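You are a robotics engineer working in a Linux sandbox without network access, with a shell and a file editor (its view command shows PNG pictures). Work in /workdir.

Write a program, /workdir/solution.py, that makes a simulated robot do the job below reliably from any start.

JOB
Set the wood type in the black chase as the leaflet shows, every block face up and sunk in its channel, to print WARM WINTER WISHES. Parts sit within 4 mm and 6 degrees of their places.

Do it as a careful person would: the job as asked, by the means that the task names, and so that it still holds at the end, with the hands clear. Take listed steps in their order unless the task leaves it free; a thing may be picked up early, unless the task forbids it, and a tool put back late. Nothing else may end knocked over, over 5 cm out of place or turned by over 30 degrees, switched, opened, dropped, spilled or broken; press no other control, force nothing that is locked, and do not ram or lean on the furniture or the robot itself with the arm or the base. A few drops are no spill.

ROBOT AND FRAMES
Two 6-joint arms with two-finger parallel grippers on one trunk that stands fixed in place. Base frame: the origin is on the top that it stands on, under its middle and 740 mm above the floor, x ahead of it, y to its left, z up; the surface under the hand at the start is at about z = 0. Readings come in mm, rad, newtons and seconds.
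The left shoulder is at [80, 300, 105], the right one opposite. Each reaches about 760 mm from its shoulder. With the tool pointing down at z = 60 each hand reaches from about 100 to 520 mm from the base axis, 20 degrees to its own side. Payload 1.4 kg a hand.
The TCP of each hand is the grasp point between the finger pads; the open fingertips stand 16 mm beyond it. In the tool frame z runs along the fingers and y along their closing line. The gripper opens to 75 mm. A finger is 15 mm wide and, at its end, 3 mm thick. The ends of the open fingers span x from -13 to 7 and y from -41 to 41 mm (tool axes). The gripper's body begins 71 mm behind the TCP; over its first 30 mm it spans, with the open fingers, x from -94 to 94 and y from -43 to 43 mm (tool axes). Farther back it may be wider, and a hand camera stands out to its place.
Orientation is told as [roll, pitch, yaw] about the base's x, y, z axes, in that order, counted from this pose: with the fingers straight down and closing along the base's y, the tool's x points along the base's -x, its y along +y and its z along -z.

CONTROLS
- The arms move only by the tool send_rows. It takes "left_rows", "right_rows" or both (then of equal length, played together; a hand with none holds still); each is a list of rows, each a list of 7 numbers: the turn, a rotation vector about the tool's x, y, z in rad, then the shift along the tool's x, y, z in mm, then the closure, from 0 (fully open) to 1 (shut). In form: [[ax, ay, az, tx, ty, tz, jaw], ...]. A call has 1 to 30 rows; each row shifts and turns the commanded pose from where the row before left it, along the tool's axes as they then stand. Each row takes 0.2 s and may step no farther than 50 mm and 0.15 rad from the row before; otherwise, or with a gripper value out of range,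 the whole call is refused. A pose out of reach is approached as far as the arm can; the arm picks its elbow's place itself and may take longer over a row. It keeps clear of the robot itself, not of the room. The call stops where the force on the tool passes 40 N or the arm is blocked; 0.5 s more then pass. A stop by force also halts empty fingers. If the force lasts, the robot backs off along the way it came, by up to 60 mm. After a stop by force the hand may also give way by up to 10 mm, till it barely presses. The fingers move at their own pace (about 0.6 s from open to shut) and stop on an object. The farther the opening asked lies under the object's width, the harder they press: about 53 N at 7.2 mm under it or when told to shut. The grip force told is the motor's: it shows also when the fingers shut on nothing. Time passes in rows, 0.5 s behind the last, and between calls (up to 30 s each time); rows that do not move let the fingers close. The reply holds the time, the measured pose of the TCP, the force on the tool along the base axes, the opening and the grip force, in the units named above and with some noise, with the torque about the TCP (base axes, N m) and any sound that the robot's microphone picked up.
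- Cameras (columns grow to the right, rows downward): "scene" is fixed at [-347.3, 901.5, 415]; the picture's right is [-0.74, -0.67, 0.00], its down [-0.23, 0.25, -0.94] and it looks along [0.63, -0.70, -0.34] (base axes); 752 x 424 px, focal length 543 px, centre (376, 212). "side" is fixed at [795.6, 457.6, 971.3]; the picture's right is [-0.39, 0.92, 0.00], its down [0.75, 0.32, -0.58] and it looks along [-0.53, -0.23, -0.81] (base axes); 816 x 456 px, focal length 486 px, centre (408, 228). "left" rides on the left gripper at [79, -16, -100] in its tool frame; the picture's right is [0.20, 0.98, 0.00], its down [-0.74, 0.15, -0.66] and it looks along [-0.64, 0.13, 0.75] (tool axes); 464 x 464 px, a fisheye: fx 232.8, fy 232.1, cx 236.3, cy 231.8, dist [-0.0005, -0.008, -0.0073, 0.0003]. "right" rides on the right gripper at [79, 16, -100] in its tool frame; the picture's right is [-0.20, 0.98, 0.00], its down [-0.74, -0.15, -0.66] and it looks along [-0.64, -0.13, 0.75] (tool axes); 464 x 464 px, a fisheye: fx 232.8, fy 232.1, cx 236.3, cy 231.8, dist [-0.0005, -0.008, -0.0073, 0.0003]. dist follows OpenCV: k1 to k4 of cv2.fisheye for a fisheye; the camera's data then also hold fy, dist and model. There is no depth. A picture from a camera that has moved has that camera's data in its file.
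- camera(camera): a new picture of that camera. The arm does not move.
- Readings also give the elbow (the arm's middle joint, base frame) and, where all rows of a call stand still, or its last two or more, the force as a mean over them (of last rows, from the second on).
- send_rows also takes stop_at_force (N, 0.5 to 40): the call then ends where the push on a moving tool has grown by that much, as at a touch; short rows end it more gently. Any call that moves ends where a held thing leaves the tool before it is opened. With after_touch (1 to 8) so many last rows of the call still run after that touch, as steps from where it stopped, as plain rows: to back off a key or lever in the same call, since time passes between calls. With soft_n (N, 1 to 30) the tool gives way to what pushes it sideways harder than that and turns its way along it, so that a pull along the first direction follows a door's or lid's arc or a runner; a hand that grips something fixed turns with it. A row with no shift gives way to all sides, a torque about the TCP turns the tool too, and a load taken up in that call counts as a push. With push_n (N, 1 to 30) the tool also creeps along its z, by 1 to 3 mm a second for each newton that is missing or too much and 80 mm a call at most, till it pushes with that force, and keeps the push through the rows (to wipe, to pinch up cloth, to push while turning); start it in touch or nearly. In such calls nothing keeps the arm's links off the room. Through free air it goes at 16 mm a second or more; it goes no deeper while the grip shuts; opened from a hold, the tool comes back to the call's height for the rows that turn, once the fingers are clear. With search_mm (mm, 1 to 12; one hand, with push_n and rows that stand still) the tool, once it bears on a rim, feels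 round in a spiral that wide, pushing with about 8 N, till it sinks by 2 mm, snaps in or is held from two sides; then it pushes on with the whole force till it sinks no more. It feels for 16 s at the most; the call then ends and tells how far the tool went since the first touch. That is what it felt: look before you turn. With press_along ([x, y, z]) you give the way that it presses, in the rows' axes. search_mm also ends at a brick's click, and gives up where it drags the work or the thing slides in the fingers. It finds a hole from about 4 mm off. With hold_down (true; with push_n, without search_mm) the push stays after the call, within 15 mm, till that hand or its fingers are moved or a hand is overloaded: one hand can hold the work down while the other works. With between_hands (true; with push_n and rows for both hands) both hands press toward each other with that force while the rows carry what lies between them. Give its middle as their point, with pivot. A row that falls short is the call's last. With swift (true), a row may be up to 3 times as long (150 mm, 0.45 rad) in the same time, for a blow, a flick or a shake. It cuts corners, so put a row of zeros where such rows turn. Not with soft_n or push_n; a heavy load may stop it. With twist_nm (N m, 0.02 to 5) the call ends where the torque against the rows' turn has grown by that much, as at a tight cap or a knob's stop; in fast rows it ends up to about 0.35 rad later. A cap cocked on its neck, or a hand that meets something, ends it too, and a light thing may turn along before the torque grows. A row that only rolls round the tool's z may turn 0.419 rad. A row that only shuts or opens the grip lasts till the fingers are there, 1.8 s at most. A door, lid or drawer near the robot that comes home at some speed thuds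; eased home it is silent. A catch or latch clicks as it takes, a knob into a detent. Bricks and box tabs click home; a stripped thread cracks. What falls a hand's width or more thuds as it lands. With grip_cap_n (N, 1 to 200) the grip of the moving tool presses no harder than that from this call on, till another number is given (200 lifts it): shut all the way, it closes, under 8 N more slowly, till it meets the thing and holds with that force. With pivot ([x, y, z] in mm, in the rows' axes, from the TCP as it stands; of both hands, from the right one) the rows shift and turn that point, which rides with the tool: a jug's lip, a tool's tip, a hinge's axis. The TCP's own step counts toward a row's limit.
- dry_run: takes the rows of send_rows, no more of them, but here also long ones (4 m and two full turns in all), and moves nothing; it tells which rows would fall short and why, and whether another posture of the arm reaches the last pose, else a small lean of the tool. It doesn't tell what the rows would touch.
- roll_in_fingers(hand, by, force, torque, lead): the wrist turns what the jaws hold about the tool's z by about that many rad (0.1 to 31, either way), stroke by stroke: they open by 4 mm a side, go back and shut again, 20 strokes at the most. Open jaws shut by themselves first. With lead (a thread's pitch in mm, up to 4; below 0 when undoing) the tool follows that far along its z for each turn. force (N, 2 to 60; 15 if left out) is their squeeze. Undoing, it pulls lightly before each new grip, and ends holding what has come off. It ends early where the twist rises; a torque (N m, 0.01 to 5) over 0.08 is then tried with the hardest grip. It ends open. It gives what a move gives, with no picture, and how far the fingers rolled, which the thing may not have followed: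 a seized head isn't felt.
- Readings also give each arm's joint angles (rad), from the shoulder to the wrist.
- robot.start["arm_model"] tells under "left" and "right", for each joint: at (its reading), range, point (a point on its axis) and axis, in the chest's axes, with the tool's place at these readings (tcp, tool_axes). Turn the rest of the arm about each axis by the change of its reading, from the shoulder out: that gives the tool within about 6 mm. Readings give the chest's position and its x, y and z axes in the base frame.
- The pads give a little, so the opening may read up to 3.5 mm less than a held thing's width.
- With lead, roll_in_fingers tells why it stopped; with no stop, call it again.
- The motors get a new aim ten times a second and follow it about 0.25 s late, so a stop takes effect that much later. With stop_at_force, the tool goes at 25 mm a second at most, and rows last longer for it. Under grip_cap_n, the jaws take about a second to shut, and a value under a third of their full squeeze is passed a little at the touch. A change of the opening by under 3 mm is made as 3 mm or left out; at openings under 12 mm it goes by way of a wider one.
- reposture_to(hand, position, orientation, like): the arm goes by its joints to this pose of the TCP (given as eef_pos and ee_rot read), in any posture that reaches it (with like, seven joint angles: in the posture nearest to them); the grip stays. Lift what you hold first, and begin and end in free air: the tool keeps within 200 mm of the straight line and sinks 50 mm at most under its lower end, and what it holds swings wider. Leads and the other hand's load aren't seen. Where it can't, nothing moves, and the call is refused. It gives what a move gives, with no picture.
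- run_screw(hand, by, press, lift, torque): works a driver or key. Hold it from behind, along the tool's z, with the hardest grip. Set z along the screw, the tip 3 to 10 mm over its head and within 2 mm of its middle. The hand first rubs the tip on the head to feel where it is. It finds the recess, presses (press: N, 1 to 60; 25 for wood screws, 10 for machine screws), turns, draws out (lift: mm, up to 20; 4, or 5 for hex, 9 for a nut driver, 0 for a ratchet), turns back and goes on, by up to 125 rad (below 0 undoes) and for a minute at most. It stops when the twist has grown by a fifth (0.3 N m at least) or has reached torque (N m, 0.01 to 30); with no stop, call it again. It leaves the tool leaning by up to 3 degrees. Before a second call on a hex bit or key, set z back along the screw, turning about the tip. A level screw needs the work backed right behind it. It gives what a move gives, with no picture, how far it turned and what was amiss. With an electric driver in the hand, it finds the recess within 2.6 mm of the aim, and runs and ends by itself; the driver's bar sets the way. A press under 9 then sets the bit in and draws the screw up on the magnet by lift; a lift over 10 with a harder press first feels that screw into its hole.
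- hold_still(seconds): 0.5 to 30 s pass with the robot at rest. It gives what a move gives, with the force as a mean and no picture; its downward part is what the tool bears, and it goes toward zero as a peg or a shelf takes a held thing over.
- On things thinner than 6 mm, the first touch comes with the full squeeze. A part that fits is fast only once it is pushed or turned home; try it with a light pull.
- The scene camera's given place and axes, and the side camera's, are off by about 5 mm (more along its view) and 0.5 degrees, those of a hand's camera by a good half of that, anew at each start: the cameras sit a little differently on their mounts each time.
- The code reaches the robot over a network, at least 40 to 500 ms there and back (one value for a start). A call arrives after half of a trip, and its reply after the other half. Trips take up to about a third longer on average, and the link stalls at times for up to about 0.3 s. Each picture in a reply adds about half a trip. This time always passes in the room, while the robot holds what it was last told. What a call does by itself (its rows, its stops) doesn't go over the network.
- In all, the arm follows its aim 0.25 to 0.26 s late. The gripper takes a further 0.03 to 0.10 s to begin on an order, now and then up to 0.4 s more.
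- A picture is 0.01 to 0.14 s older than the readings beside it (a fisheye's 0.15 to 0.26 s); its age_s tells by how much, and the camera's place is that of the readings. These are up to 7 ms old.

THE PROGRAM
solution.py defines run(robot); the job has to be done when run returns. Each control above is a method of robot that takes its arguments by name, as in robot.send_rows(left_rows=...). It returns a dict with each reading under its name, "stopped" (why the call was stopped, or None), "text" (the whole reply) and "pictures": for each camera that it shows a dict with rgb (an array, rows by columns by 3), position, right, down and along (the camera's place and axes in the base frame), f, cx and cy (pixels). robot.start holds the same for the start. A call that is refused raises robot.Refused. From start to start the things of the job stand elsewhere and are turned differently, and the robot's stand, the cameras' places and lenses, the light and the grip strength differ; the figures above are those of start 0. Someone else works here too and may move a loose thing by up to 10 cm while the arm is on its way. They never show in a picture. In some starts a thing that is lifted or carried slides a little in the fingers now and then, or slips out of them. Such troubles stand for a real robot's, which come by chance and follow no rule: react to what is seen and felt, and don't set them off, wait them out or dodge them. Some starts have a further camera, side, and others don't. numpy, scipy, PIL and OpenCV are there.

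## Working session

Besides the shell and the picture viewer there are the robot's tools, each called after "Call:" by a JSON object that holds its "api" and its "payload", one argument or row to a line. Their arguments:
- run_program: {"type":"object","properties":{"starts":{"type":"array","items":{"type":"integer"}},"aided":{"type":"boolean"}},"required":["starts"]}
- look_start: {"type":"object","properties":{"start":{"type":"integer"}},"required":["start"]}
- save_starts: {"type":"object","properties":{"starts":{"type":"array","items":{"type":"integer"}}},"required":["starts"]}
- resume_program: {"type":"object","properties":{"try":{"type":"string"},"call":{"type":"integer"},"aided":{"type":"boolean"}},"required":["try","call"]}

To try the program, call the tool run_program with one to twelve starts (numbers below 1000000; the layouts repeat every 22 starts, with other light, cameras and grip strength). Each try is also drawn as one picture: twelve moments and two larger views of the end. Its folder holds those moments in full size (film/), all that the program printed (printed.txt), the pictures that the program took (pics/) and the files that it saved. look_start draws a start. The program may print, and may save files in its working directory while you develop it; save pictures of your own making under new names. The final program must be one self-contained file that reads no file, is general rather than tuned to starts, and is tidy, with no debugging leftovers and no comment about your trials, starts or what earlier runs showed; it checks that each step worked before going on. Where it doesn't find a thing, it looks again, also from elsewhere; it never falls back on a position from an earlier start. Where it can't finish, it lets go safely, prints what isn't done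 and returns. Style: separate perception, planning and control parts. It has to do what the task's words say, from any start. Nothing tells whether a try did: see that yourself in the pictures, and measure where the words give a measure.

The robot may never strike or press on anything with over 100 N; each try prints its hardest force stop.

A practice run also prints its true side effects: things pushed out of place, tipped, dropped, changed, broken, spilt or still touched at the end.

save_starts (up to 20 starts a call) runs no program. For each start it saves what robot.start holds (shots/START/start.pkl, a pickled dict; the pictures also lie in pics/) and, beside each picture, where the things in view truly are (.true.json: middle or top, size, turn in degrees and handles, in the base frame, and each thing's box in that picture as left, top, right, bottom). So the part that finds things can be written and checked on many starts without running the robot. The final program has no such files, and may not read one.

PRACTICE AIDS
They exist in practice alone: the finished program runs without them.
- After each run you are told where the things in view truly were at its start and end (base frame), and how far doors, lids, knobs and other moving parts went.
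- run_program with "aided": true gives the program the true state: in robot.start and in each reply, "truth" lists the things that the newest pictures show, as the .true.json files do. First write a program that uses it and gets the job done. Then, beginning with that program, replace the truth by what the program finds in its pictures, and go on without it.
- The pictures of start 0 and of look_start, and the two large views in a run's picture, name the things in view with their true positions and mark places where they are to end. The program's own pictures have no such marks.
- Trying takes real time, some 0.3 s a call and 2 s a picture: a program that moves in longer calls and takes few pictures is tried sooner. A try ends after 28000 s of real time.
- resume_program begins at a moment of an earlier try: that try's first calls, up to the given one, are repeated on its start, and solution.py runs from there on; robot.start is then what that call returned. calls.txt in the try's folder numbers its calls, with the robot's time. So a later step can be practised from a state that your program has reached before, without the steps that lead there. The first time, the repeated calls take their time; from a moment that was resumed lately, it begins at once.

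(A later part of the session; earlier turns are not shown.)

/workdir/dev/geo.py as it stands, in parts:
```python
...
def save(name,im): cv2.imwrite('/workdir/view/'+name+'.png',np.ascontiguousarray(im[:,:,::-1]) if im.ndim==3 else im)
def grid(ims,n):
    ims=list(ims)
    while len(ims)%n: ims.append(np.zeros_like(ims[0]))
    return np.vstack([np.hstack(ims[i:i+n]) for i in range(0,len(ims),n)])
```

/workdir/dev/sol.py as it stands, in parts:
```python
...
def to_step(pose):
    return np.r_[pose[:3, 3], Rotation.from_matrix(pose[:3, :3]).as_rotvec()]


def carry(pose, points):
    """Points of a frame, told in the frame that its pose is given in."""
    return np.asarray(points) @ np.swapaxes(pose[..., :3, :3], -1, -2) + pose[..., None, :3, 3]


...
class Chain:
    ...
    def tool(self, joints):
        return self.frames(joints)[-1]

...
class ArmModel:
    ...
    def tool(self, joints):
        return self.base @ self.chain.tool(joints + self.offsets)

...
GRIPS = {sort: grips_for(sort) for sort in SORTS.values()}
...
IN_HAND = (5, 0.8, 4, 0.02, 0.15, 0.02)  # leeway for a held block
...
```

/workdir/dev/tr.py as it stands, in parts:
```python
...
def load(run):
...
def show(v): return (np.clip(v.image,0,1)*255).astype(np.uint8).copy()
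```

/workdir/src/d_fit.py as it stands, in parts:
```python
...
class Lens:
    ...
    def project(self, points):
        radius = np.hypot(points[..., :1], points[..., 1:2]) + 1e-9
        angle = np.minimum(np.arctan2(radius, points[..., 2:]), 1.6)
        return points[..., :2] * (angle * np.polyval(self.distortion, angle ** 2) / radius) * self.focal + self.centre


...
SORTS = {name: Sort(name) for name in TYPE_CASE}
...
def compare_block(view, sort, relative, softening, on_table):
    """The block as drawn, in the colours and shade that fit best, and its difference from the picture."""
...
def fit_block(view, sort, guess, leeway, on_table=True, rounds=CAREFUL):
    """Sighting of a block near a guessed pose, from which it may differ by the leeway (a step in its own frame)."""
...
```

```bash
cd /workdir; cat src/k_job.py; cat dev/trace.py dev/tr.py dev/build.py dev/x1.py dev/lg.sh dev/q2.py dev/geo.py
```

```text
# ======================================================================================
# The job
# ======================================================================================

IN_HAND = (5, 0.8, 4, 0.02, 0.15, 0.02)  # leeway for a held block
IN_CHASE = (4, 2, 4, 0.08, 0.08, 0.08)  # and for one that has been set


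class Survey:
    """Moves one arm at a time about the bench, and finds what lies on it."""

    def __init__(self, robot):
        self.arms = {side: Arm(robot, side) for side in OTHER}
        self.models = {side: arm.model for side, arm in self.arms.items()}
        self.views = [arm.model.view(robot.start["pictures"][side], arm.opening) for side, arm in self.arms.items()]
        self.bench = self.planner = self.active = None

    def begin(self):
        first = self.find_chase()
        self.active = OTHER[first]
        for side in (first, OTHER[first]):
            self.get_to_know(self.call_on(side))
            self.search_with(side, 60)
        self.search()
        self.calibrate()

    def find_chase(self):
        """Swing a hand toward the middle, away from what stands at the sides, and turn it till the chase shows."""
        for arm in self.arms.values():
            arm.anchor()
        for arm in sorted(self.arms.values(), key=lambda arm: abs(arm.joints[0])):
            start = arm.joints
            for swing, roll in ((0.45, 0), (0.8, 0), (0.7, 0.7), (0.6, -0.7), (0.1, 0)):
                goal = np.r_[-swing * arm.chain.side, start[1:5], roll * arm.chain.side]
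                arm.travel(np.linspace(arm.joints, goal, 20))
                found = search_chase(self.keep(arm.look()))
                if found:
                    self.bench = Bench(found)
                    self.calibrate()
                    self.planner = Planner(self.arms, self.bench)
                    return arm.side
        raise Setback("the chase cannot be found")

    def calibrate(self):
        bench = self.bench
        calibrate(self.models, [bench.chase] + [block for block in bench.blocks if block.sure and block.sightings])
        for view in self.views:
            view.pose = self.models[view.side].camera(view.joints)
        bench.furnish()

    def get_to_know(self, arm):
        """Measure an arm's errors on the chase and on its own fingers, and the leaflet's place."""
        bench, first = self.bench, len(self.views)
        marks = carry(bench.chase.pose, np.stack(np.meshgrid(*[np.linspace(-100, 100, 7)] * 2, 0), -1).reshape(-1, 3))
        lookouts, seen = self.planner.prospects(arm.side, marks, 1.6)
        promise = seen.mean(1) / norm(arm.model.camera(lookouts)[:, :3, 3] - bench.chase.pose[:3, 3], axis=1) ** 0.5
        count = 0
        for _ in range(9):
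            lookout = lookouts[(promise / (8 + norm(lookouts - arm.joints, axis=1))).argmax()]
            promise *= np.minimum(norm(lookouts - lookout, axis=1) / 1.6, 1)
            found = self.go_to(arm, lookout) and search_chase(self.keep(arm.look()))
            if found:
                bench.chase.sightings.append(found)
                self.calibrate()
                count += 1
            own = [view for view in self.views if view.side == arm.side]
            arm.model.fingers = sight_fingers(own, arm.model.told_mount) if count >= 4 else None
            if arm.model.fingers:
                break
        self.calibrate()
        if bench.leaflet is None:
            bench.leaflet = search_leaflet(self.views, bench.chase.pose)
            bench.furnish()
        for view in self.views[first:]:
            bench.study(view)

    def keep(self, view):
        self.views.append(view)
        return view

    def search_with(self, side, least_gain, slant=STEEP):
        """Look with one arm where most is left to be seen, while that is worth it and blocks are missing."""
        lookouts, seen = self.planner.prospects(side, self.bench.cells, slant)
        while self.bench.missing():
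            gain = seen @ self.bench.doubt
            if gain.max(initial=0) < least_gain:
                return
            arm = self.call_on(side)
            best = (gain / (3 + norm(lookouts - arm.joints, axis=1))).argmax()
            seen[norm(lookouts - lookouts[best], axis=1) < 0.3] = False
            if self.go_to(arm, lookouts[best]):
                self.bench.study(self.keep(arm.look()))

    def search(self):
        for least_gain, slant in ((10, STEEP), (3, STEEP), (2, 1.15)):
            for side in (self.active, OTHER[self.active]):
                self.search_with(side, least_gain, slant)

    def call_on(self, side):
        """Put the other arm to rest, and give this one."""
        if self.active != side:
            self.rest(self.arms[self.active])
            self.active = side
        return self.arms[side]

    def rest(self, arm):
        if not any(self.go_to(arm, joints) for joints in self.planner.rests(arm.side)[:12]):
            raise Setback(f"the {arm.side} arm finds no place to rest")
        self.planner.resting[arm.side] = arm.joints

    def go_to(self, arm, joints, load=None):
        """Travel to a posture; False if there is no free way."""
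        path = self.planner.route(arm.side, arm.joints, joints, load)
        if path is not None:
            arm.travel(path)
        return path is not None


class Compositor(Survey):
    """Sets the form, block by block, and checks each."""

    TRIES = 12  # transfers for one slot

    def set_form(self):
        for step in self.bench.steps:
            while open_slots := [slot for slot in step if slot.block is None]:
                self.fill(open_slots[0])

    def fill(self, slot):
        for _ in range(self.TRIES):
            transfer = self.planner.next_transfer(slot)
            try:
                if transfer:
                    self.carry_out(transfer)
                else:
                    self.search()
            except Setback as setback:
                print(f"{slot.name}: {setback}")
                self.recover(transfer)
            if slot.block:
                return
        raise Setback(f"the {slot.name} could not be set")

    def recover(self, transfer):
        arm = self.arms[self.active]
        if transfer:
            transfer.block.failures[transfer.side, transfer.grip] += 1
        if arm.closure == 1:
            arm.set_opening(arm.opening + 12)
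        arm.glide(raised(arm.tool), touches=True)
        arm.anchor()
        arm.set_opening(FULL_OPENING)

    def carry_out(self, transfer):
        arm = self.call_on(transfer.side)
        if self.locate(arm, transfer.block, transfer.grip):
            self.pick_up(arm, transfer.block, transfer.grip)
            view, hold = self.bring(arm, transfer)
            if transfer.slot:
                self.insert(arm, transfer, view, hold)
                self.inspect(arm, transfer.slot, transfer.block)
            else:
                self.put_down(arm, transfer, view, hold)

    def hover(self, arm, tool, load=None):
        if not self.go_to(arm, arm.model.joints(raised(tool, load)), load):
            raise Setback("no free way leads there")

    def locate(self, arm, block, grip):
        """Go over a block and measure it; False if it is not where it was."""
        expected, model = block.pose, arm.model
        camera = raised(expected @ grip.approach) @ model.mount
        top = expected[None, :3, 3] + (0, 0, TYPE_HEIGHT / 2)
        arm.set_opening(FULL_OPENING)
        if well_seen(camera, model.lens, model.clear_of_hand(FULL_OPENING), top)[0]:
            self.hover(arm, expected @ grip.approach)
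        else:
            self.look_over(arm, top)
        view = arm.look()
        found = sight_block(view, block.sort, expected, not self.bench.over_chase(top[0]))
        if found:
            block.pose = found.pose if self.bench.over_chase(top[0]) else levelled(found.pose, found.pose[2, 3])
        else:
            self.bench.lose(block)
        self.bench.study(view, found and block)
        return found and norm(to_step(inv(expected) @ block.pose) / (8, 8, 8, 0.2, 0.2, 0.12)) < 1

    def look_over(self, arm, points):
        lookouts, seen = self.planner.prospects(arm.side, points, 1.15)
        distances = norm(arm.model.camera(lookouts)[:, :3, 3] - points.mean(0), axis=1)
        order = np.argsort(distances + 30 * norm(lookouts - arm.joints, axis=1) - 500 * seen.mean(1))
        if not any(self.go_to(arm, lookout) for lookout in lookouts[order[:5]]):
            raise Setback("no free way leads to a place to look from")

    def pick_up(self, arm, block, grip):
        tool, opening = block.pose @ grip.approach, self.planner.opening_for(block, grip)
        if opening is None:
            raise Setback("there is no room for the fingers")
        if norm((arm.tool - raised(tool))[:3, 3]) > 6:
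            self.hover(arm, tool)
        arm.set_opening(opening)
        arm.glide(tool)
        if norm(arm.settle(tool, 1.5, 2, touches=True)) > 4:
            raise Setback("the fingers did not get down beside the block")
        arm.set_opening(0)
        self.check_hold(arm, grip)
        block.sightings = []
        load = (block.sort, inv(grip.hold))
        arm.glide(raised(arm.tool, load), rest=0)
        self.check_hold(arm, grip)

    @staticmethod
    def check_hold(arm, grip):
        if not -4.5 < arm.opening - grip.width < 2:
            raise Setback("the block is not in the fingers")

    def bring(self, arm, transfer):
        """Carry the block over its goal; gives the picture from there, and the tool's pose in the block's frame."""
        block, grip = transfer.block, transfer.grip
        self.hover(arm, transfer.goal @ grip.hold, (block.sort, inv(grip.hold)))
        self.check_hold(arm, grip)
        view = arm.look()
        tool = arm.model.tool(view.joints)
        leeway = IN_HAND if grip.width == block.sort.depth else np.array(IN_HAND)[[1, 0, 2, 4, 3, 5]]
        found = fit_block(view, block.sort, tool @ inv(grip.hold), leeway, on_table=False)
        if found is None or found.misfit > POOR_FIT:
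            raise Setback("the block in the fingers cannot be made out")
        block.pose = found.pose
        return view, inv(found.pose) @ tool

    def put_down(self, arm, transfer, view, hold):
        block = transfer.block
        self.bench.study(view, block)
        tool = transfer.goal @ hold
        arm.glide(shift(z=3) @ tool)
        arm.glide(shift(z=-0.5) @ tool, touches=True)
        block.pose = levelled(arm.tool @ inv(hold), TYPE_HEIGHT / 2)
        self.release(arm, transfer.grip)

    @staticmethod
    def release(arm, grip):
        arm.set_opening(grip.width + 12)
        arm.glide(raised(arm.tool), rest=0)
        arm.set_opening(FULL_OPENING)

    def measure_chase(self, view):
        """The chase's pose as this picture shows it."""
        bench = self.bench
        found = sight_chase(view, bench.chase.pose, bench.blocks)
        if found is None:
            raise Setback("the chase cannot be made out")
        bench.move_chase(found.pose)
        return found.pose

    def insert(self, arm, transfer, view, hold):
        slot, block = transfer.slot, transfer.block
        chase = self.measure_chase(view)
        turned = (inv(chase) @ transfer.goal)[1, 0] > 0
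        wall = WALLS[self.planner.entry_costs(arm.side, slot, turned, hold).argmin()]
        beside = -slot.channel_end
        if slot.before:
            beside = (inv(self.bench.chase.pose) @ slot.before.block.pose)[1, 3] + slot.before.sort.half[X]
        down, enter, close_up = ([chase @ entry_pose(slot, turned, wall, *move) @ hold for move in moves]
                                 for moves in entry_moves(slot, beside))
        for _ in range(3):
            arm.move(down)
            arm.settle(down[-1], 0.8)
            arm.move(enter, touches=True)
            if arm.settle(enter[-1], 2.5, 1, touches=True)[Z] < 3:
                break
            arm.glide(shift(z=20) @ arm.tool, touches=True)
        else:
            raise Setback("the block does not go in")
        if not slot.closes_line:
            arm.move(close_up, touches=True)
        block.pose = arm.tool @ inv(hold)
        block.pose[2, 3] = CHASE_TOP - CHANNEL_DEPTH + TYPE_HEIGHT / 2
        self.release(arm, transfer.grip)

    def inspect(self, arm, slot, block):
        """Look whether the block sits in its slot."""
        view = arm.look()
        chase = self.measure_chase(view)
        found = sight_block(view, block.sort, block.pose, False, IN_CHASE)
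        if found is None:
            raise Setback("the block that was set cannot be made out")
        block.pose = self.bench.chase.pose @ inv(chase) @ found.pose
        offset = (inv(slot.pose()) @ inv(chase) @ found.pose)
        if abs(offset[0, 3]) > 8 or abs(offset[1, 3]) > 2 or offset[2, 3] > 2.5 or offset[2, 2] < np.cos(0.09):
            raise Setback("the block does not sit right")
        slot.block = block


def run(robot):
    compositor = Compositor(robot)
    try:
        compositor.begin()
        compositor.set_form()
    except Setback as setback:
        print(f"Not done: {setback}")


# ---------------- practice-only tracing ----------------
import pickle as _pk, time as _tm, functools as _ft, traceback as _tb
np.set_printoptions(linewidth=220, suppress=True, precision=2)
_F = open("log.txt", "w"); _D = []; _S = dict(calls=0, t=0.0, pics=0, truth=None)
def _out(*a): print("%4d %6.1f" % (_S["calls"], _S["t"]), *a, file=_F, flush=True)
def _p(T): return None if T is None else "(%.1f %.1f %.1f | %.1f %.1f %.1f)" % (*T[:3, 3], *np.degrees(Rotation.from_matrix(T[:3, :3]).as_euler("xyz")))
def _wrap(owner, name, after=None, before=None):
    f = owner[name] if isinstance(owner, dict) else getattr(owner, name)
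    static = not isinstance(owner, dict) and isinstance(owner.__dict__.get(name), staticmethod)
    @_ft.wraps(f)
    def g(*a, **k):
        if before: before(*a, **k)
        r = f(*a, **k)
        if after: after(r, *a, **k)
        return r
    if isinstance(owner, dict): owner[name] = g
    else: setattr(owner, name, staticmethod(g) if static else g)
class _Robot:
    def __init__(s, r): s.r = r; s.start = r.start; s.Refused = r.Refused
    def __getattr__(s, n):
        def call(**k):
            rd = getattr(s.r, n)(**k); _S["calls"] += 1; _S["t"] = rd.get("time_s", _S["t"]); _S["last"] = rd
            if n == "camera": _S["pics"] += 1
            if rd.get("stopped") or "out of reach" in rd["text"]: _out("STOP", rd.get("stopped"), rd["text"][:300].replace("\n", " "))
            return rd
        return call
_G = globals()
def _look(v, arm):
    v.call = _S["calls"]
    _D.append(("view", _S["calls"], arm.side, _S["last"]["pictures"][arm.side], arm.opening, arm.model.errors.copy()))
_wrap(Arm, "look", _look)
def _follow(r, arm, path, rest=1, touches=False):
    e = arm.tool[:3, 3] - arm.model.tool(path[-1])[:3, 3]
    _D.append(("move", _S["calls"], arm.side, path[-1].copy(), arm.joints.copy(), arm.command.copy(), arm.pulling.copy(), touches))
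    _out("   mv", arm.side[0], len(path), arm.tool[:3, 3].round(), "err", e.round(1), ((arm.joints - path[-1]) * 1e3).round().astype(int), "F", _S["last"][arm.side + "_force"], "w", arm.opening, "T" if touches else "")
_wrap(Arm, "follow", _follow)
_wrap(Arm, "set_opening", lambda r, arm, o: _out("   open", o, arm.opening))
_wrap(_G, "search_chase", lambda r, v: _out("search_chase", r and (round(r.misfit, 2), round(r.share, 2), _p(r.pose))))
_wrap(_G, "sight_fingers", lambda r, v, m: _out("fingers", r and (round(r.misfit, 2), to_step(inv(m) @ inv(r.relative)))))
_wrap(_G, "search_leaflet", lambda r, v, c, *a: _out("leaflet", r is not None and _p(inv(c) @ r)))
_wrap(Survey, "calibrate", lambda r, s: _out("calib", _p(s.bench.chase.pose), [(m.errors * np.tile([1, 1, 1, 1e3, 1e3, 1e3], 3) * np.r_[[1] * 6, [1e3] * 3, [1] * 9]).round().astype(int) for m in s.models.values()]))
def _study(r, b, v, m=None):
    if m is None: _out("study", "".join(k.sort.name + ("" if k.sure else "?") for k in b.blocks), "missing", "".join(s.name * n for s, n in b.missing().items()), "doubt", round(b.doubt.sum()))
_wrap(Bench, "study", _study)
_wrap(Bench, "lose", lambda r, b, k: _out("LOSE", k.sort.name, _p(k.pose)))
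def _begin(r, s):
    for k in s.bench.blocks: _out("block", k.sort.name, k.sure, _p(k.pose), len(k.sightings), np.round([x.misfit for x in k.sightings], 2))
_wrap(Survey, "begin", _begin)
def _plan(T, p, slot): _out("PLAN", slot.name, T and (T.side, "set" if T.slot else "regrip", round(T.cost, 1), _p(T.block.pose), "->", _p(T.goal), "grip", _p(T.grip.approach)))
_wrap(Planner, "next_transfer", _plan)
def _sb(r, v, sort, guess, *a, **k):
    if _S.get("quiet"): return
    _out("  sight", sort.name, r and (round(r.misfit, 3), round(r.share, 2), _p(inv(guess) @ r.pose)))
    if r: _D.append(("block", v.call, sort.name, r.relative, r.misfit, a))
_wrap(_G, "sight_block", _sb)
_wrap(Bench, "study", lambda *a: _S.update(quiet=False), lambda *a: _S.update(quiet=True))
_wrap(_G, "sight_chase", lambda r, v, g, *a, **k: "reaches" in k or _out("  chase", r and (round(r.misfit, 2), round(r.share, 2), _p(inv(g) @ r.pose))))
_wrap(Compositor, "bring", lambda r, s, arm, T: _out("  held", _p(T.grip.hold @ inv(r[1]))))
_wrap(Compositor, "inspect", lambda r, s, arm, slot, b: _out("SET", slot.name, _p(inv(slot.pose(slot.packed)) @ inv(s.bench.chase.pose) @ b.pose)))
_wrap(Compositor, "recover", None, lambda *a: _out("SETBACK", _tb.format_exc().strip().split("\n")[-1]))
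_run = run
def run(robot):
    t = _tm.process_time()
    try: _run(_Robot(robot))
    except BaseException: _out(_tb.format_exc()); raise
    finally:
        _out("END cpu", round(_tm.process_time() - t), "pics", _S["pics"]); _pk.dump(_D, open("trace.pkl", "wb"))
import geo,pickle,glob,time
from sol import *
np.set_printoptions(linewidth=200,suppress=True,precision=2)
def load(run):
    "views by call"
    d=glob.glob(f'/workdir/runs/{run}*')[0]; D=pickle.load(open(d+'/trace.pkl','rb'))
    V={}; models={}
    for e in D:
        if e[0]=='view':
            _,call,side,pic,op,err=e
            if side not in models:
                st=geo.start(12); m=ArmModel(side,st['pictures'][side],read_pose(st,side)); m.lens=Lens(pic); models[side]=m
            V[call]=e
    last={e[2]:e[5] for e in V.values()}
    for s,m in models.items(): m.set_errors(last[s]); m.fingers=True
    return D,models,{c:models[e[2]].view(e[3],e[4]) for c,e in V.items()}
def show(v): return (np.clip(v.image,0,1)*255).astype(np.uint8).copy()
import glob,sys
txt=''.join(open(f).read() for f in sorted(glob.glob('/workdir/src/*.py')))
open('/workdir/dev/sol.py','w').write(txt)
if 'trace' in sys.argv: open('/workdir/solution.py','w').write(txt+open('/workdir/dev/trace.py').read()+''.join(open(a).read() for a in sys.argv[2:]))
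if 'final' in sys.argv: open('/workdir/solution.py','w').write(txt)
Compositor.TRIES=4
#!/bin/bash
# usage: lg.sh rundir [from_call] [to_call] [grep -v pattern]
awk -v a=${2:-0} -v b=${3:-99999} '($1+0>=a && $1+0<=b) || $1!~/^[0-9]+$/' /workdir/runs/$1*/log.txt | grep -v "${4:-ZZZZ}" | sed 's/np.float[0-9]*//g; s/array//g; s/  */ /g' | cut -c1-${W:-200}
from tr import *
D,M,V=load('009')
def rect(v,pose,sort,res=6,z=11.5,m=4):
    xs=np.arange(-sort.half[0]-m,sort.half[0]+m,1/res); ys=np.arange(sort.half[1]+m,-sort.half[1]-m,-1/res)
    P=np.stack(np.broadcast_arrays(xs[None],ys[:,None],z),-1)
    im=sample(v.image,v.pixels(carry(pose,P)),cv2.INTER_CUBIC); im=(np.clip(im*1.3,0,1)*255).astype(np.uint8)
    f=lambda o:np.int32(8*np.c_[(o[:,0]-xs[0])*res,(ys[0]-o[:,1])*res])
    cv2.polylines(im,[f(o) for o in sort.outlines],True,(0,255,255),1,cv2.LINE_AA,3)
    return im
if __name__=='__main__':
    b=SORTS['=']; ims=[]
    rel=[e[3] for e in D if e[0]=='block' and e[1]==87][0]; p=V[87].pose@rel
    ims.append(rect(V[87],p,b,7))
    tool=M['left'].tool(V[93].joints); g=GRIPS[b][0][0]
    for g in GRIPS[b][0]:
        if abs(g.hold[0,3]-1)<3 and g.cost==0:
            f=fit_block(V[93],b,tool@inv(g.hold),IN_HAND,False); print(f.misfit,f.share,to_step(g.hold@inv(tool)@f.pose))
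    ims.append(rect(V[93],f.pose,b,7))
    c=compare_block(V[93],b,f.relative,0,False); print(c[0].shape)
    d=np.hstack([c[0]*.5,c[0]*.5-c[1]*.5,0.5+c[1]*(c[2]>0)[...,None]]); d=(np.clip(d,0,1)*255).astype(np.uint8)
    c=compare_block(V[87],b,rel,0,True); e=np.hstack([c[0]*.5,c[0]*.5-c[1]*.5,0.5+c[1]*(c[2]>0)[...,None]]); e=(np.clip(e,0,1)*255).astype(np.uint8)
    W=ims[0].shape[1]; row=np.zeros((520,W,3),np.uint8)
    for x,k in((0,d),(700,e)): k=cv2.resize(k,None,fx=1.9,fy=1.9); row[:k.shape[0],x:x+k.shape[1]]=k[:520,:W-x]
    geo.save('a',np.vstack(ims+[row]))
import numpy as np, cv2, json, pickle, glob
from scipy.spatial.transform import Rotation as Rot
def load_pic(path):
    d=json.load(open(path[:-4]+'.json'))
    d={k:(np.array(v) if isinstance(v,list) else v) for k,v in d.items()}
    d['rgb']=cv2.imread(path)[:,:,::-1].copy()
    return d
def cam_T(p):
    T=np.eye(4); R=np.array([p['right'],p['down'],p['along']]).T
    u,_,vt=np.linalg.svd(R); T[:3,:3]=u@vt; T[:3,3]=p['position']; return T
def proj_c(p,Pc):
    x,y,z=Pc[...,0],Pc[...,1],Pc[...,2]
    if p.get('model')=='fisheye':
        r=np.hypot(x,y)+1e-9; th=np.arctan2(r,z); k=p['dist']; t2=th*th
        d=th*(1+t2*(k[0]+t2*(k[1]+t2*(k[2]+t2*k[3]))))/r
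        return np.stack([p['f']*x*d+p['cx'],p['fy']*y*d+p['cy']],-1)
    z=np.maximum(z,1e-3)
    return np.stack([p['f']*x/z+p['cx'],p['f']*y/z+p['cy']],-1)
def proj(p,P,T=None):
    T=cam_T(p) if T is None else T
    return proj_c(p,(np.asarray(P,float)-T[:3,3])@T[:3,:3])
def ray_c(p,uv):
    uv=np.asarray(uv,float)
    if p.get('model')=='fisheye':
        x=(uv[...,0]-p['cx'])/p['f']; y=(uv[...,1]-p['cy'])/p['fy']; d=np.hypot(x,y)+1e-9; th=d.copy(); k=p['dist']
        for _ in range(6):
            t2=th*th; th=d/(1+t2*(k[0]+t2*(k[1]+t2*(k[2]+t2*k[3]))))
        s=np.sin(th)/d
        return np.stack([x*s,y*s,np.cos(th)],-1)
    x=(uv[...,0]-p['cx'])/p['f']; y=(uv[...,1]-p['cy'])/p['f']
    return np.stack([x,y,np.ones_like(x)],-1)
def back(p,uv,z,T=None):
    T=cam_T(p) if T is None else T
    d=ray_c(p,uv)@T[:3,:3].T
    return T[:3,3]+d*((z-T[2,3])/d[...,2])[...,None]
def ortho(p,x0,x1,y0,y1,z,res=1.0,T=None,interp=cv2.INTER_CUBIC):
    # picture: up = +x, left = +y
    xs=np.arange(x1,x0,-res); ys=np.arange(y1,y0,-res)
    P=np.stack(np.broadcast_arrays(xs[:,None],ys[None,:],z),-1)
    uv=proj(p,P,T).astype(np.float32)
    return cv2.remap(p['rgb'],uv[...,0],uv[...,1],interp)
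def start(s): return pickle.load(open(f'/workdir/shots/{s}/start.pkl','rb'))
def truth(s):
    th={}
    for f in sorted(glob.glob(f'/workdir/shots/{s}/pics/*.true.json')):
        for t in json.load(open(f))['things']: th[(t['name'],tuple(t['centre']))]=t
    return list(th.values())
def save(name,im): cv2.imwrite('/workdir/view/'+name+'.png',np.ascontiguousarray(im[:,:,::-1]) if im.ndim==3 else im)
def grid(ims,n):
    ims=list(ims)
    while len(ims)%n: ims.append(np.zeros_like(ims[0]))
    return np.vstack([np.hstack(ims[i:i+n]) for i in range(0,len(ims),n)])
```

```bash
cd /workdir/dev; python3 build.py; cat > r1.py <<'E'
from tr import *
ims=[]
for run,calls in (('010_start7',(104,120)),('010_start1',(122,135,94)),('010_start12',(149,153,171))):
    D,M,V=load(run)
    print(run,sorted(V))
    for c in calls:
        c=min(V,key=lambda k:abs(k-c)); im=show(V[c]); cv2.putText(im,f'{run} {c}',(5,15),0,0.5,(255,255,0)); ims.append(im)
geo.save('a',geo.grid(ims,4))
E
python3 r1.py; ./lg.sh 010_start7 92 125 "study"
```

```text
010_start7 [4, 6, 8, 10, 12, 14, 17, 19, 22, 24, 26, 28, 30, 32, 34, 36, 39, 41, 43, 46, 49, 55, 64, 66, 75, 96, 98, 104, 110, 112, 120, 126]
010_start1 [4, 7, 9, 12, 14, 16, 18, 20, 22, 24, 27, 29, 32, 34, 36, 38, 40, 42, 44, 46, 49, 51, 53, 56, 58, 60, 62, 64, 66, 68, 71, 73, 75, 78, 80, 82, 85, 87, 89, 91, 94, 103, 112, 115, 117, 123, 132, 135, 142, 149, 153, 161, 171, 175, 177, 183]
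010_start12 [4, 7, 9, 12, 14, 16, 18, 20, 22, 24, 27, 29, 32, 34, 36, 38, 40, 42, 44, 46, 49, 51, 53, 56, 58, 60, 62, 64, 66, 68, 71, 73, 75, 78, 80, 82, 85, 87, 89, 91, 94, 103, 112, 115, 117, 123, 132, 135, 142, 149, 153, 161, 171, 175, 177, 183]
 92 216.6 mv l 14 [237. 217. 35.] err [ 0.5 1.2 -0.2] [ 1 0 1 -1 7 0] F [-0.4, -1.5, 1.8] w 15.7 T
 93 217.8 open 29.0 28.7
 94 219.2 mv l 4 [241. 215. 58.] err [ 0.7 -0.8 0.3] [-2 -2 1 -4 0 3] F [0.3, 0.1, -2.5] w 29.0 
 95 220.6 open 75.0 74.5
 96 220.6 chase ((0.02), (0.58), '(0.4 1.4 0.1 | 0.2 0.4 0.3)')
 96 220.6 sight = ((0.09), (1.0), '(1.6 -0.9 0.6 | -0.9 -0.3 -0.3)')
 96 220.6 SET near border (-1.3 -0.4 -0.2 | -0.8 0.0 -0.2)
 96 220.6 PLAN * of *WARM* ('left', 'set', (0.1), '(265.0 356.5 11.5 | 0.0 0.0 85.3)', '->', '(392.0 122.9 15.2 | 0.0 0.0 -92.0)', 'grip', '(1.0 0.0 15.0 | 180.0 0.0 180.0)')
 96 220.6 open 75.0 74.5
 97 227.8 mv l 28 [265. 357. 54.] err [-0.4 -0.7 -1.8] [ 0 11 -1 1 -3 2] F [-0.1, -1.6, -0.8] w 74.5 
 98 227.8 sight * ((0.075), (1.0), '(0.2 1.2 1.6 | -0.3 -1.2 -0.3)')
 99 229.3 open 52.0 51.4
 100 230.9 mv l 4 [264. 357. 27.] err [-0.3 -1.1 -0.6] [-2 2 1 0 -3 1] F [0.1, -0.5, 1.9] w 51.4 
 101 232.6 open 0 32.9
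 102 234.4 mv l 6 [263. 357. 65.] err [-0.7 -0.2 -1.7] [-1 -2 9 -7 2 -1] F [0.1, -0.5, -2.4] w 32.9 
 103 241.0 mv l 28 [392. 122. 65.] err [ 0.5 0.2 -1.4] [ 2 4 -1 -1 -3 2] F [-0.8, 1.2, 0.3] w 32.9 
 104 241.0 SETBACK <run_path>.Setback: the block in the fingers cannot be made out
 105 242.4 open 44.9 44.8
 106 243.6 mv l 2 [393. 122. 65.] err [ 0.1 -0.1 -0. ] [ 0 1 -1 0 0 0] F [-1.1, 2.0, -0.5] w 44.8 T
 108 245.5 open 75.0 74.9
 108 245.5 PLAN * of *WARM* ('left', 'set', (0.1), '(263.8 356.8 13.1 | 0.0 0.0 85.0)', '->', '(392.0 122.9 15.2 | 0.0 0.0 88.0)', 'grip', '(-1.0 0.0 15.0 | 180.0 0.0 -0.0)')
 108 245.5 open 75.0 74.9
 109 248.8 mv l 11 [265. 357. 56.] err [ 1.3 0.9 -0.2] [ 2 -1 2 -8 2 3] F [3.0, -0.6, 0.0] w 74.9 
 110 248.8 sight * None
 110 248.8 LOSE * (263.8 356.8 13.1 | 0.0 0.0 85.0)
 110 248.8 PLAN * of *WARM* ('left', 'set', (1.7), '(458.3 57.0 11.5 | 0.0 0.0 121.2)', '->', '(392.0 122.9 15.2 | 0.0 0.0 88.0)', 'grip', '(0.7 -0.0 15.9 | 180.0 8.6 -0.0)')
 110 248.8 open 75.0 74.9
 111 252.9 mv l 13 [458. 59. 60.] err [-0.1 1.1 3.2] [ 1 0 -13 14 2 2] F [-2.2, 1.6, 1.0] w 74.9 
 112 252.9 sight * ((0.098), (1.0), '(-1.0 0.4 0.8 | 0.7 1.6 -0.2)')
 113 254.4 open 52.0 51.8
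 114 256.2 mv l 5 [459. 56. 29.] err [ 1.1 -0.1 1.1] [ 2 -2 -1 -2 -1 -2] F [3.9, -1.8, 1.2] w 51.8 
 115 257.2 mv l 1 [456. 57. 26.] err [-2.4 0.6 -2.5] [-1 1 8 1 -3 3] F [-7.2, 5.3, -1.3] w 51.8 T
 116 258.1 mv l 1 [456. 57. 27.] err [-1.8 0.9 -1.6] [ 0 0 6 2 -1 -2] F [-1.7, 2.3, 0.0] w 51.8 T
 117 259.9 open 0 32.9
 118 261.6 mv l 6 [456. 57. 65.] err [ 0. -0.2 -2.3] [ -1 -4 16 -13 1 1] F [-5.7, 3.4, -2.8] w 32.9 
 119 264.2 mv l 8 [395. 122. 67.] err [ 2.7 -1.8 -0.7] [ 0 3 -1 -11 -2 6] F [3.5, -3.4, 1.4] w 32.9 
 120 264.2 SETBACK <run_path>.Setback: the block in the fingers cannot be made out
 121 265.6 open 44.9 44.8
 122 266.8 mv l 2 [395. 122. 67.] err [-0. -0. -0.] [-1 1 -1 1 2 -1] F [4.3, -3.1, 1.0] w 44.8 T
 124 268.7 open 75.0 74.9
 124 268.7 PLAN * of *WARM* ('left', 'set', (4.8), '(458.4 55.9 12.3 | 0.0 0.0 121.0)', '->', '(392.0 122.9 15.2 | 0.0 0.0 88.0)', 'grip', '(0.7 -0.0 15.9 | 180.0 8.6 -0.0)')
 124 268.7 open 75.0 74.9
 125 271.9 mv l 8 [458. 59. 59.] err [-0.6 2.1 2.3] [ 4 -7 3 6 -2 5] F [-5.2, 4.1, -0.7] w 74.9 
```

```bash
cd /workdir/dev; ls ../runs | tail -5; sed -i "s#d=glob.glob(f'/workdir/runs/{run}\*')\[0\]#d=sorted(glob.glob(f'/workdir/runs/{run}*'),key=len)[0]#" tr.py; sed -i 's#/workdir/runs/$1\*/log.txt#$(ls -d /workdir/runs/$1* | awk "{print length, \\$0}" | sort -n | head -1 | cut -d" " -f2)/log.txt#' lg.sh; cat lg.sh; python3 r1.py
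```

```text
009_start7
010_start1
010_start12
010_start3
010_start7
#!/bin/bash
# usage: lg.sh rundir [from_call] [to_call] [grep -v pattern]
awk -v a=${2:-0} -v b=${3:-99999} '($1+0>=a && $1+0<=b) || $1!~/^[0-9]+$/' $(ls -d /workdir/runs/$1* | awk "{print length, \$0}" | sort -n | head -1 | cut -d" " -f2)/log.txt | grep -v "${4:-ZZZZ}" | sed 's/np.float[0-9]*//g; s/array//g; s/  */ /g' | cut -c1-${W:-200}
010_start7 [4, 6, 8, 10, 12, 14, 17, 19, 22, 24, 26, 28, 30, 32, 34, 36, 39, 41, 43, 46, 49, 55, 64, 66, 75, 96, 98, 104, 110, 112, 120, 126]
010_start1 [4, 7, 9, 12, 14, 16, 18, 20, 22, 25, 27, 29, 31, 33, 35, 37, 39, 42, 49, 57, 64, 73, 75, 84, 94, 98, 104, 113, 116, 122, 128, 135, 141, 143]
010_start12 [4, 7, 9, 12, 14, 16, 18, 20, 22, 24, 27, 29, 32, 34, 36, 38, 40, 42, 44, 46, 49, 51, 53, 56, 58, 60, 62, 64, 66, 68, 71, 73, 75, 78, 80, 82, 85, 87, 89, 91, 94, 103, 112, 115, 117, 123, 132, 135, 142, 149, 153, 161, 171, 175, 177, 183]
```

View /workdir/view/a.png

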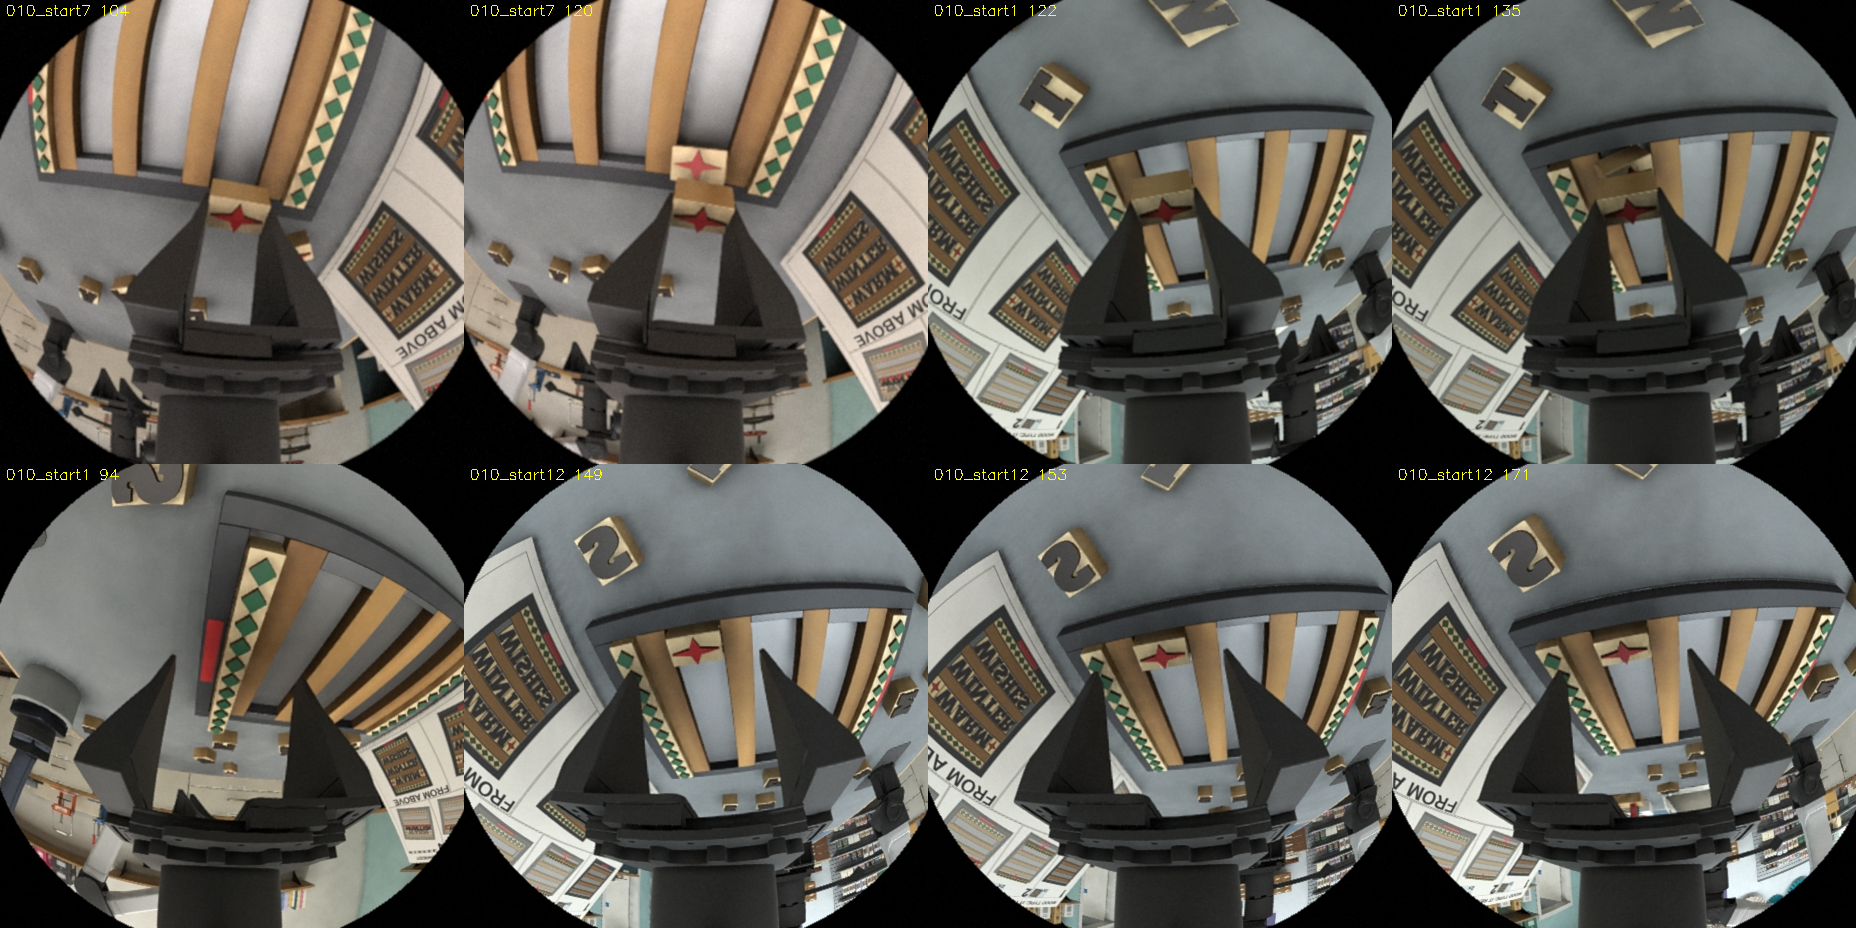

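```bash
cd /workdir/dev; cat > r2.py <<'E'
from tr import *
def over(v,sort,rel,z=6,col=(0,255,255),win=None):
    im=show(v); P=v.lens.project(carry(rel,sort.corners)); c=P.mean(0).astype(int) if win is None else win
    x0,y0=c[0]-40,c[1]-32
    im=cv2.resize(np.clip(im[y0:y0+64,x0:x0+80]*1.5,0,255).astype(np.uint8),None,fx=z,fy=z,interpolation=cv2.INTER_CUBIC)
    f=lambda p:np.int32(8*((v.lens.project(carry(rel,p))-(x0,y0)+0.5)*z-0.5))
    cv2.polylines(im,[f(o) for o in sort.glyph]+[f(sort.faces[1][2])],True,col,1,cv2.LINE_AA,3)
    return im,c
if __name__=='__main__':
  ims=[]
  s=SORTS['*']
  for run,calls in (('010_start7',(104,120)),('010_start1',(122,135)),('010_start12',(142,))):
    D,M,V=load(run)
    for c in calls:
        v=V[c]; tool=M[v.side].tool(v.joints)
        g=GRIPS[s][0][0]
        f=fit_block(v,s,tool@inv(g.hold),IN_HAND,False)
        print(run,c,f.misfit,f.share,to_step(g.hold@inv(tool)@f.pose))
        a,w=over(v,s,inv(v.pose)@tool@inv(g.hold)); b,_=over(v,s,f.relative,win=w)
        cc=compare_block(v,s,f.relative,0,False)
        d=np.vstack([cc[0]*.5,0.5+cc[1]*(cc[2]>0)[...,None]]); d=(np.clip(d,0,1)*255).astype(np.uint8); d=cv2.resize(d,a.shape[1::-1])
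        ims+=[a,b,d]
  geo.save('a',geo.grid(ims,3)[:,:])
E
python3 r2.py
```

```text
010_start7 104 0.21699330426378494 0.7980914113510799 [-0.82 -0.28  3.79  0.01 -0.03 -0.  ]
010_start7 120 0.22202718699266386 0.7886652542372882 [-1.11 -0.14  4.48  0.01  0.03 -0.02]
010_start1 122 0.35078801676025506 0.8170964660936008 [ 0.64 -0.07  2.04 -0.   -0.14  0.  ]
010_start1 135 0.3843268609423802 0.8245356793743891 [ 1.13  0.15  0.79 -0.01 -0.12 -0.01]
010_start12 142 0.1912422014259809 0.8129233976029182 [-1.58 -0.32  0.83 -0.01  0.06 -0.01]
```

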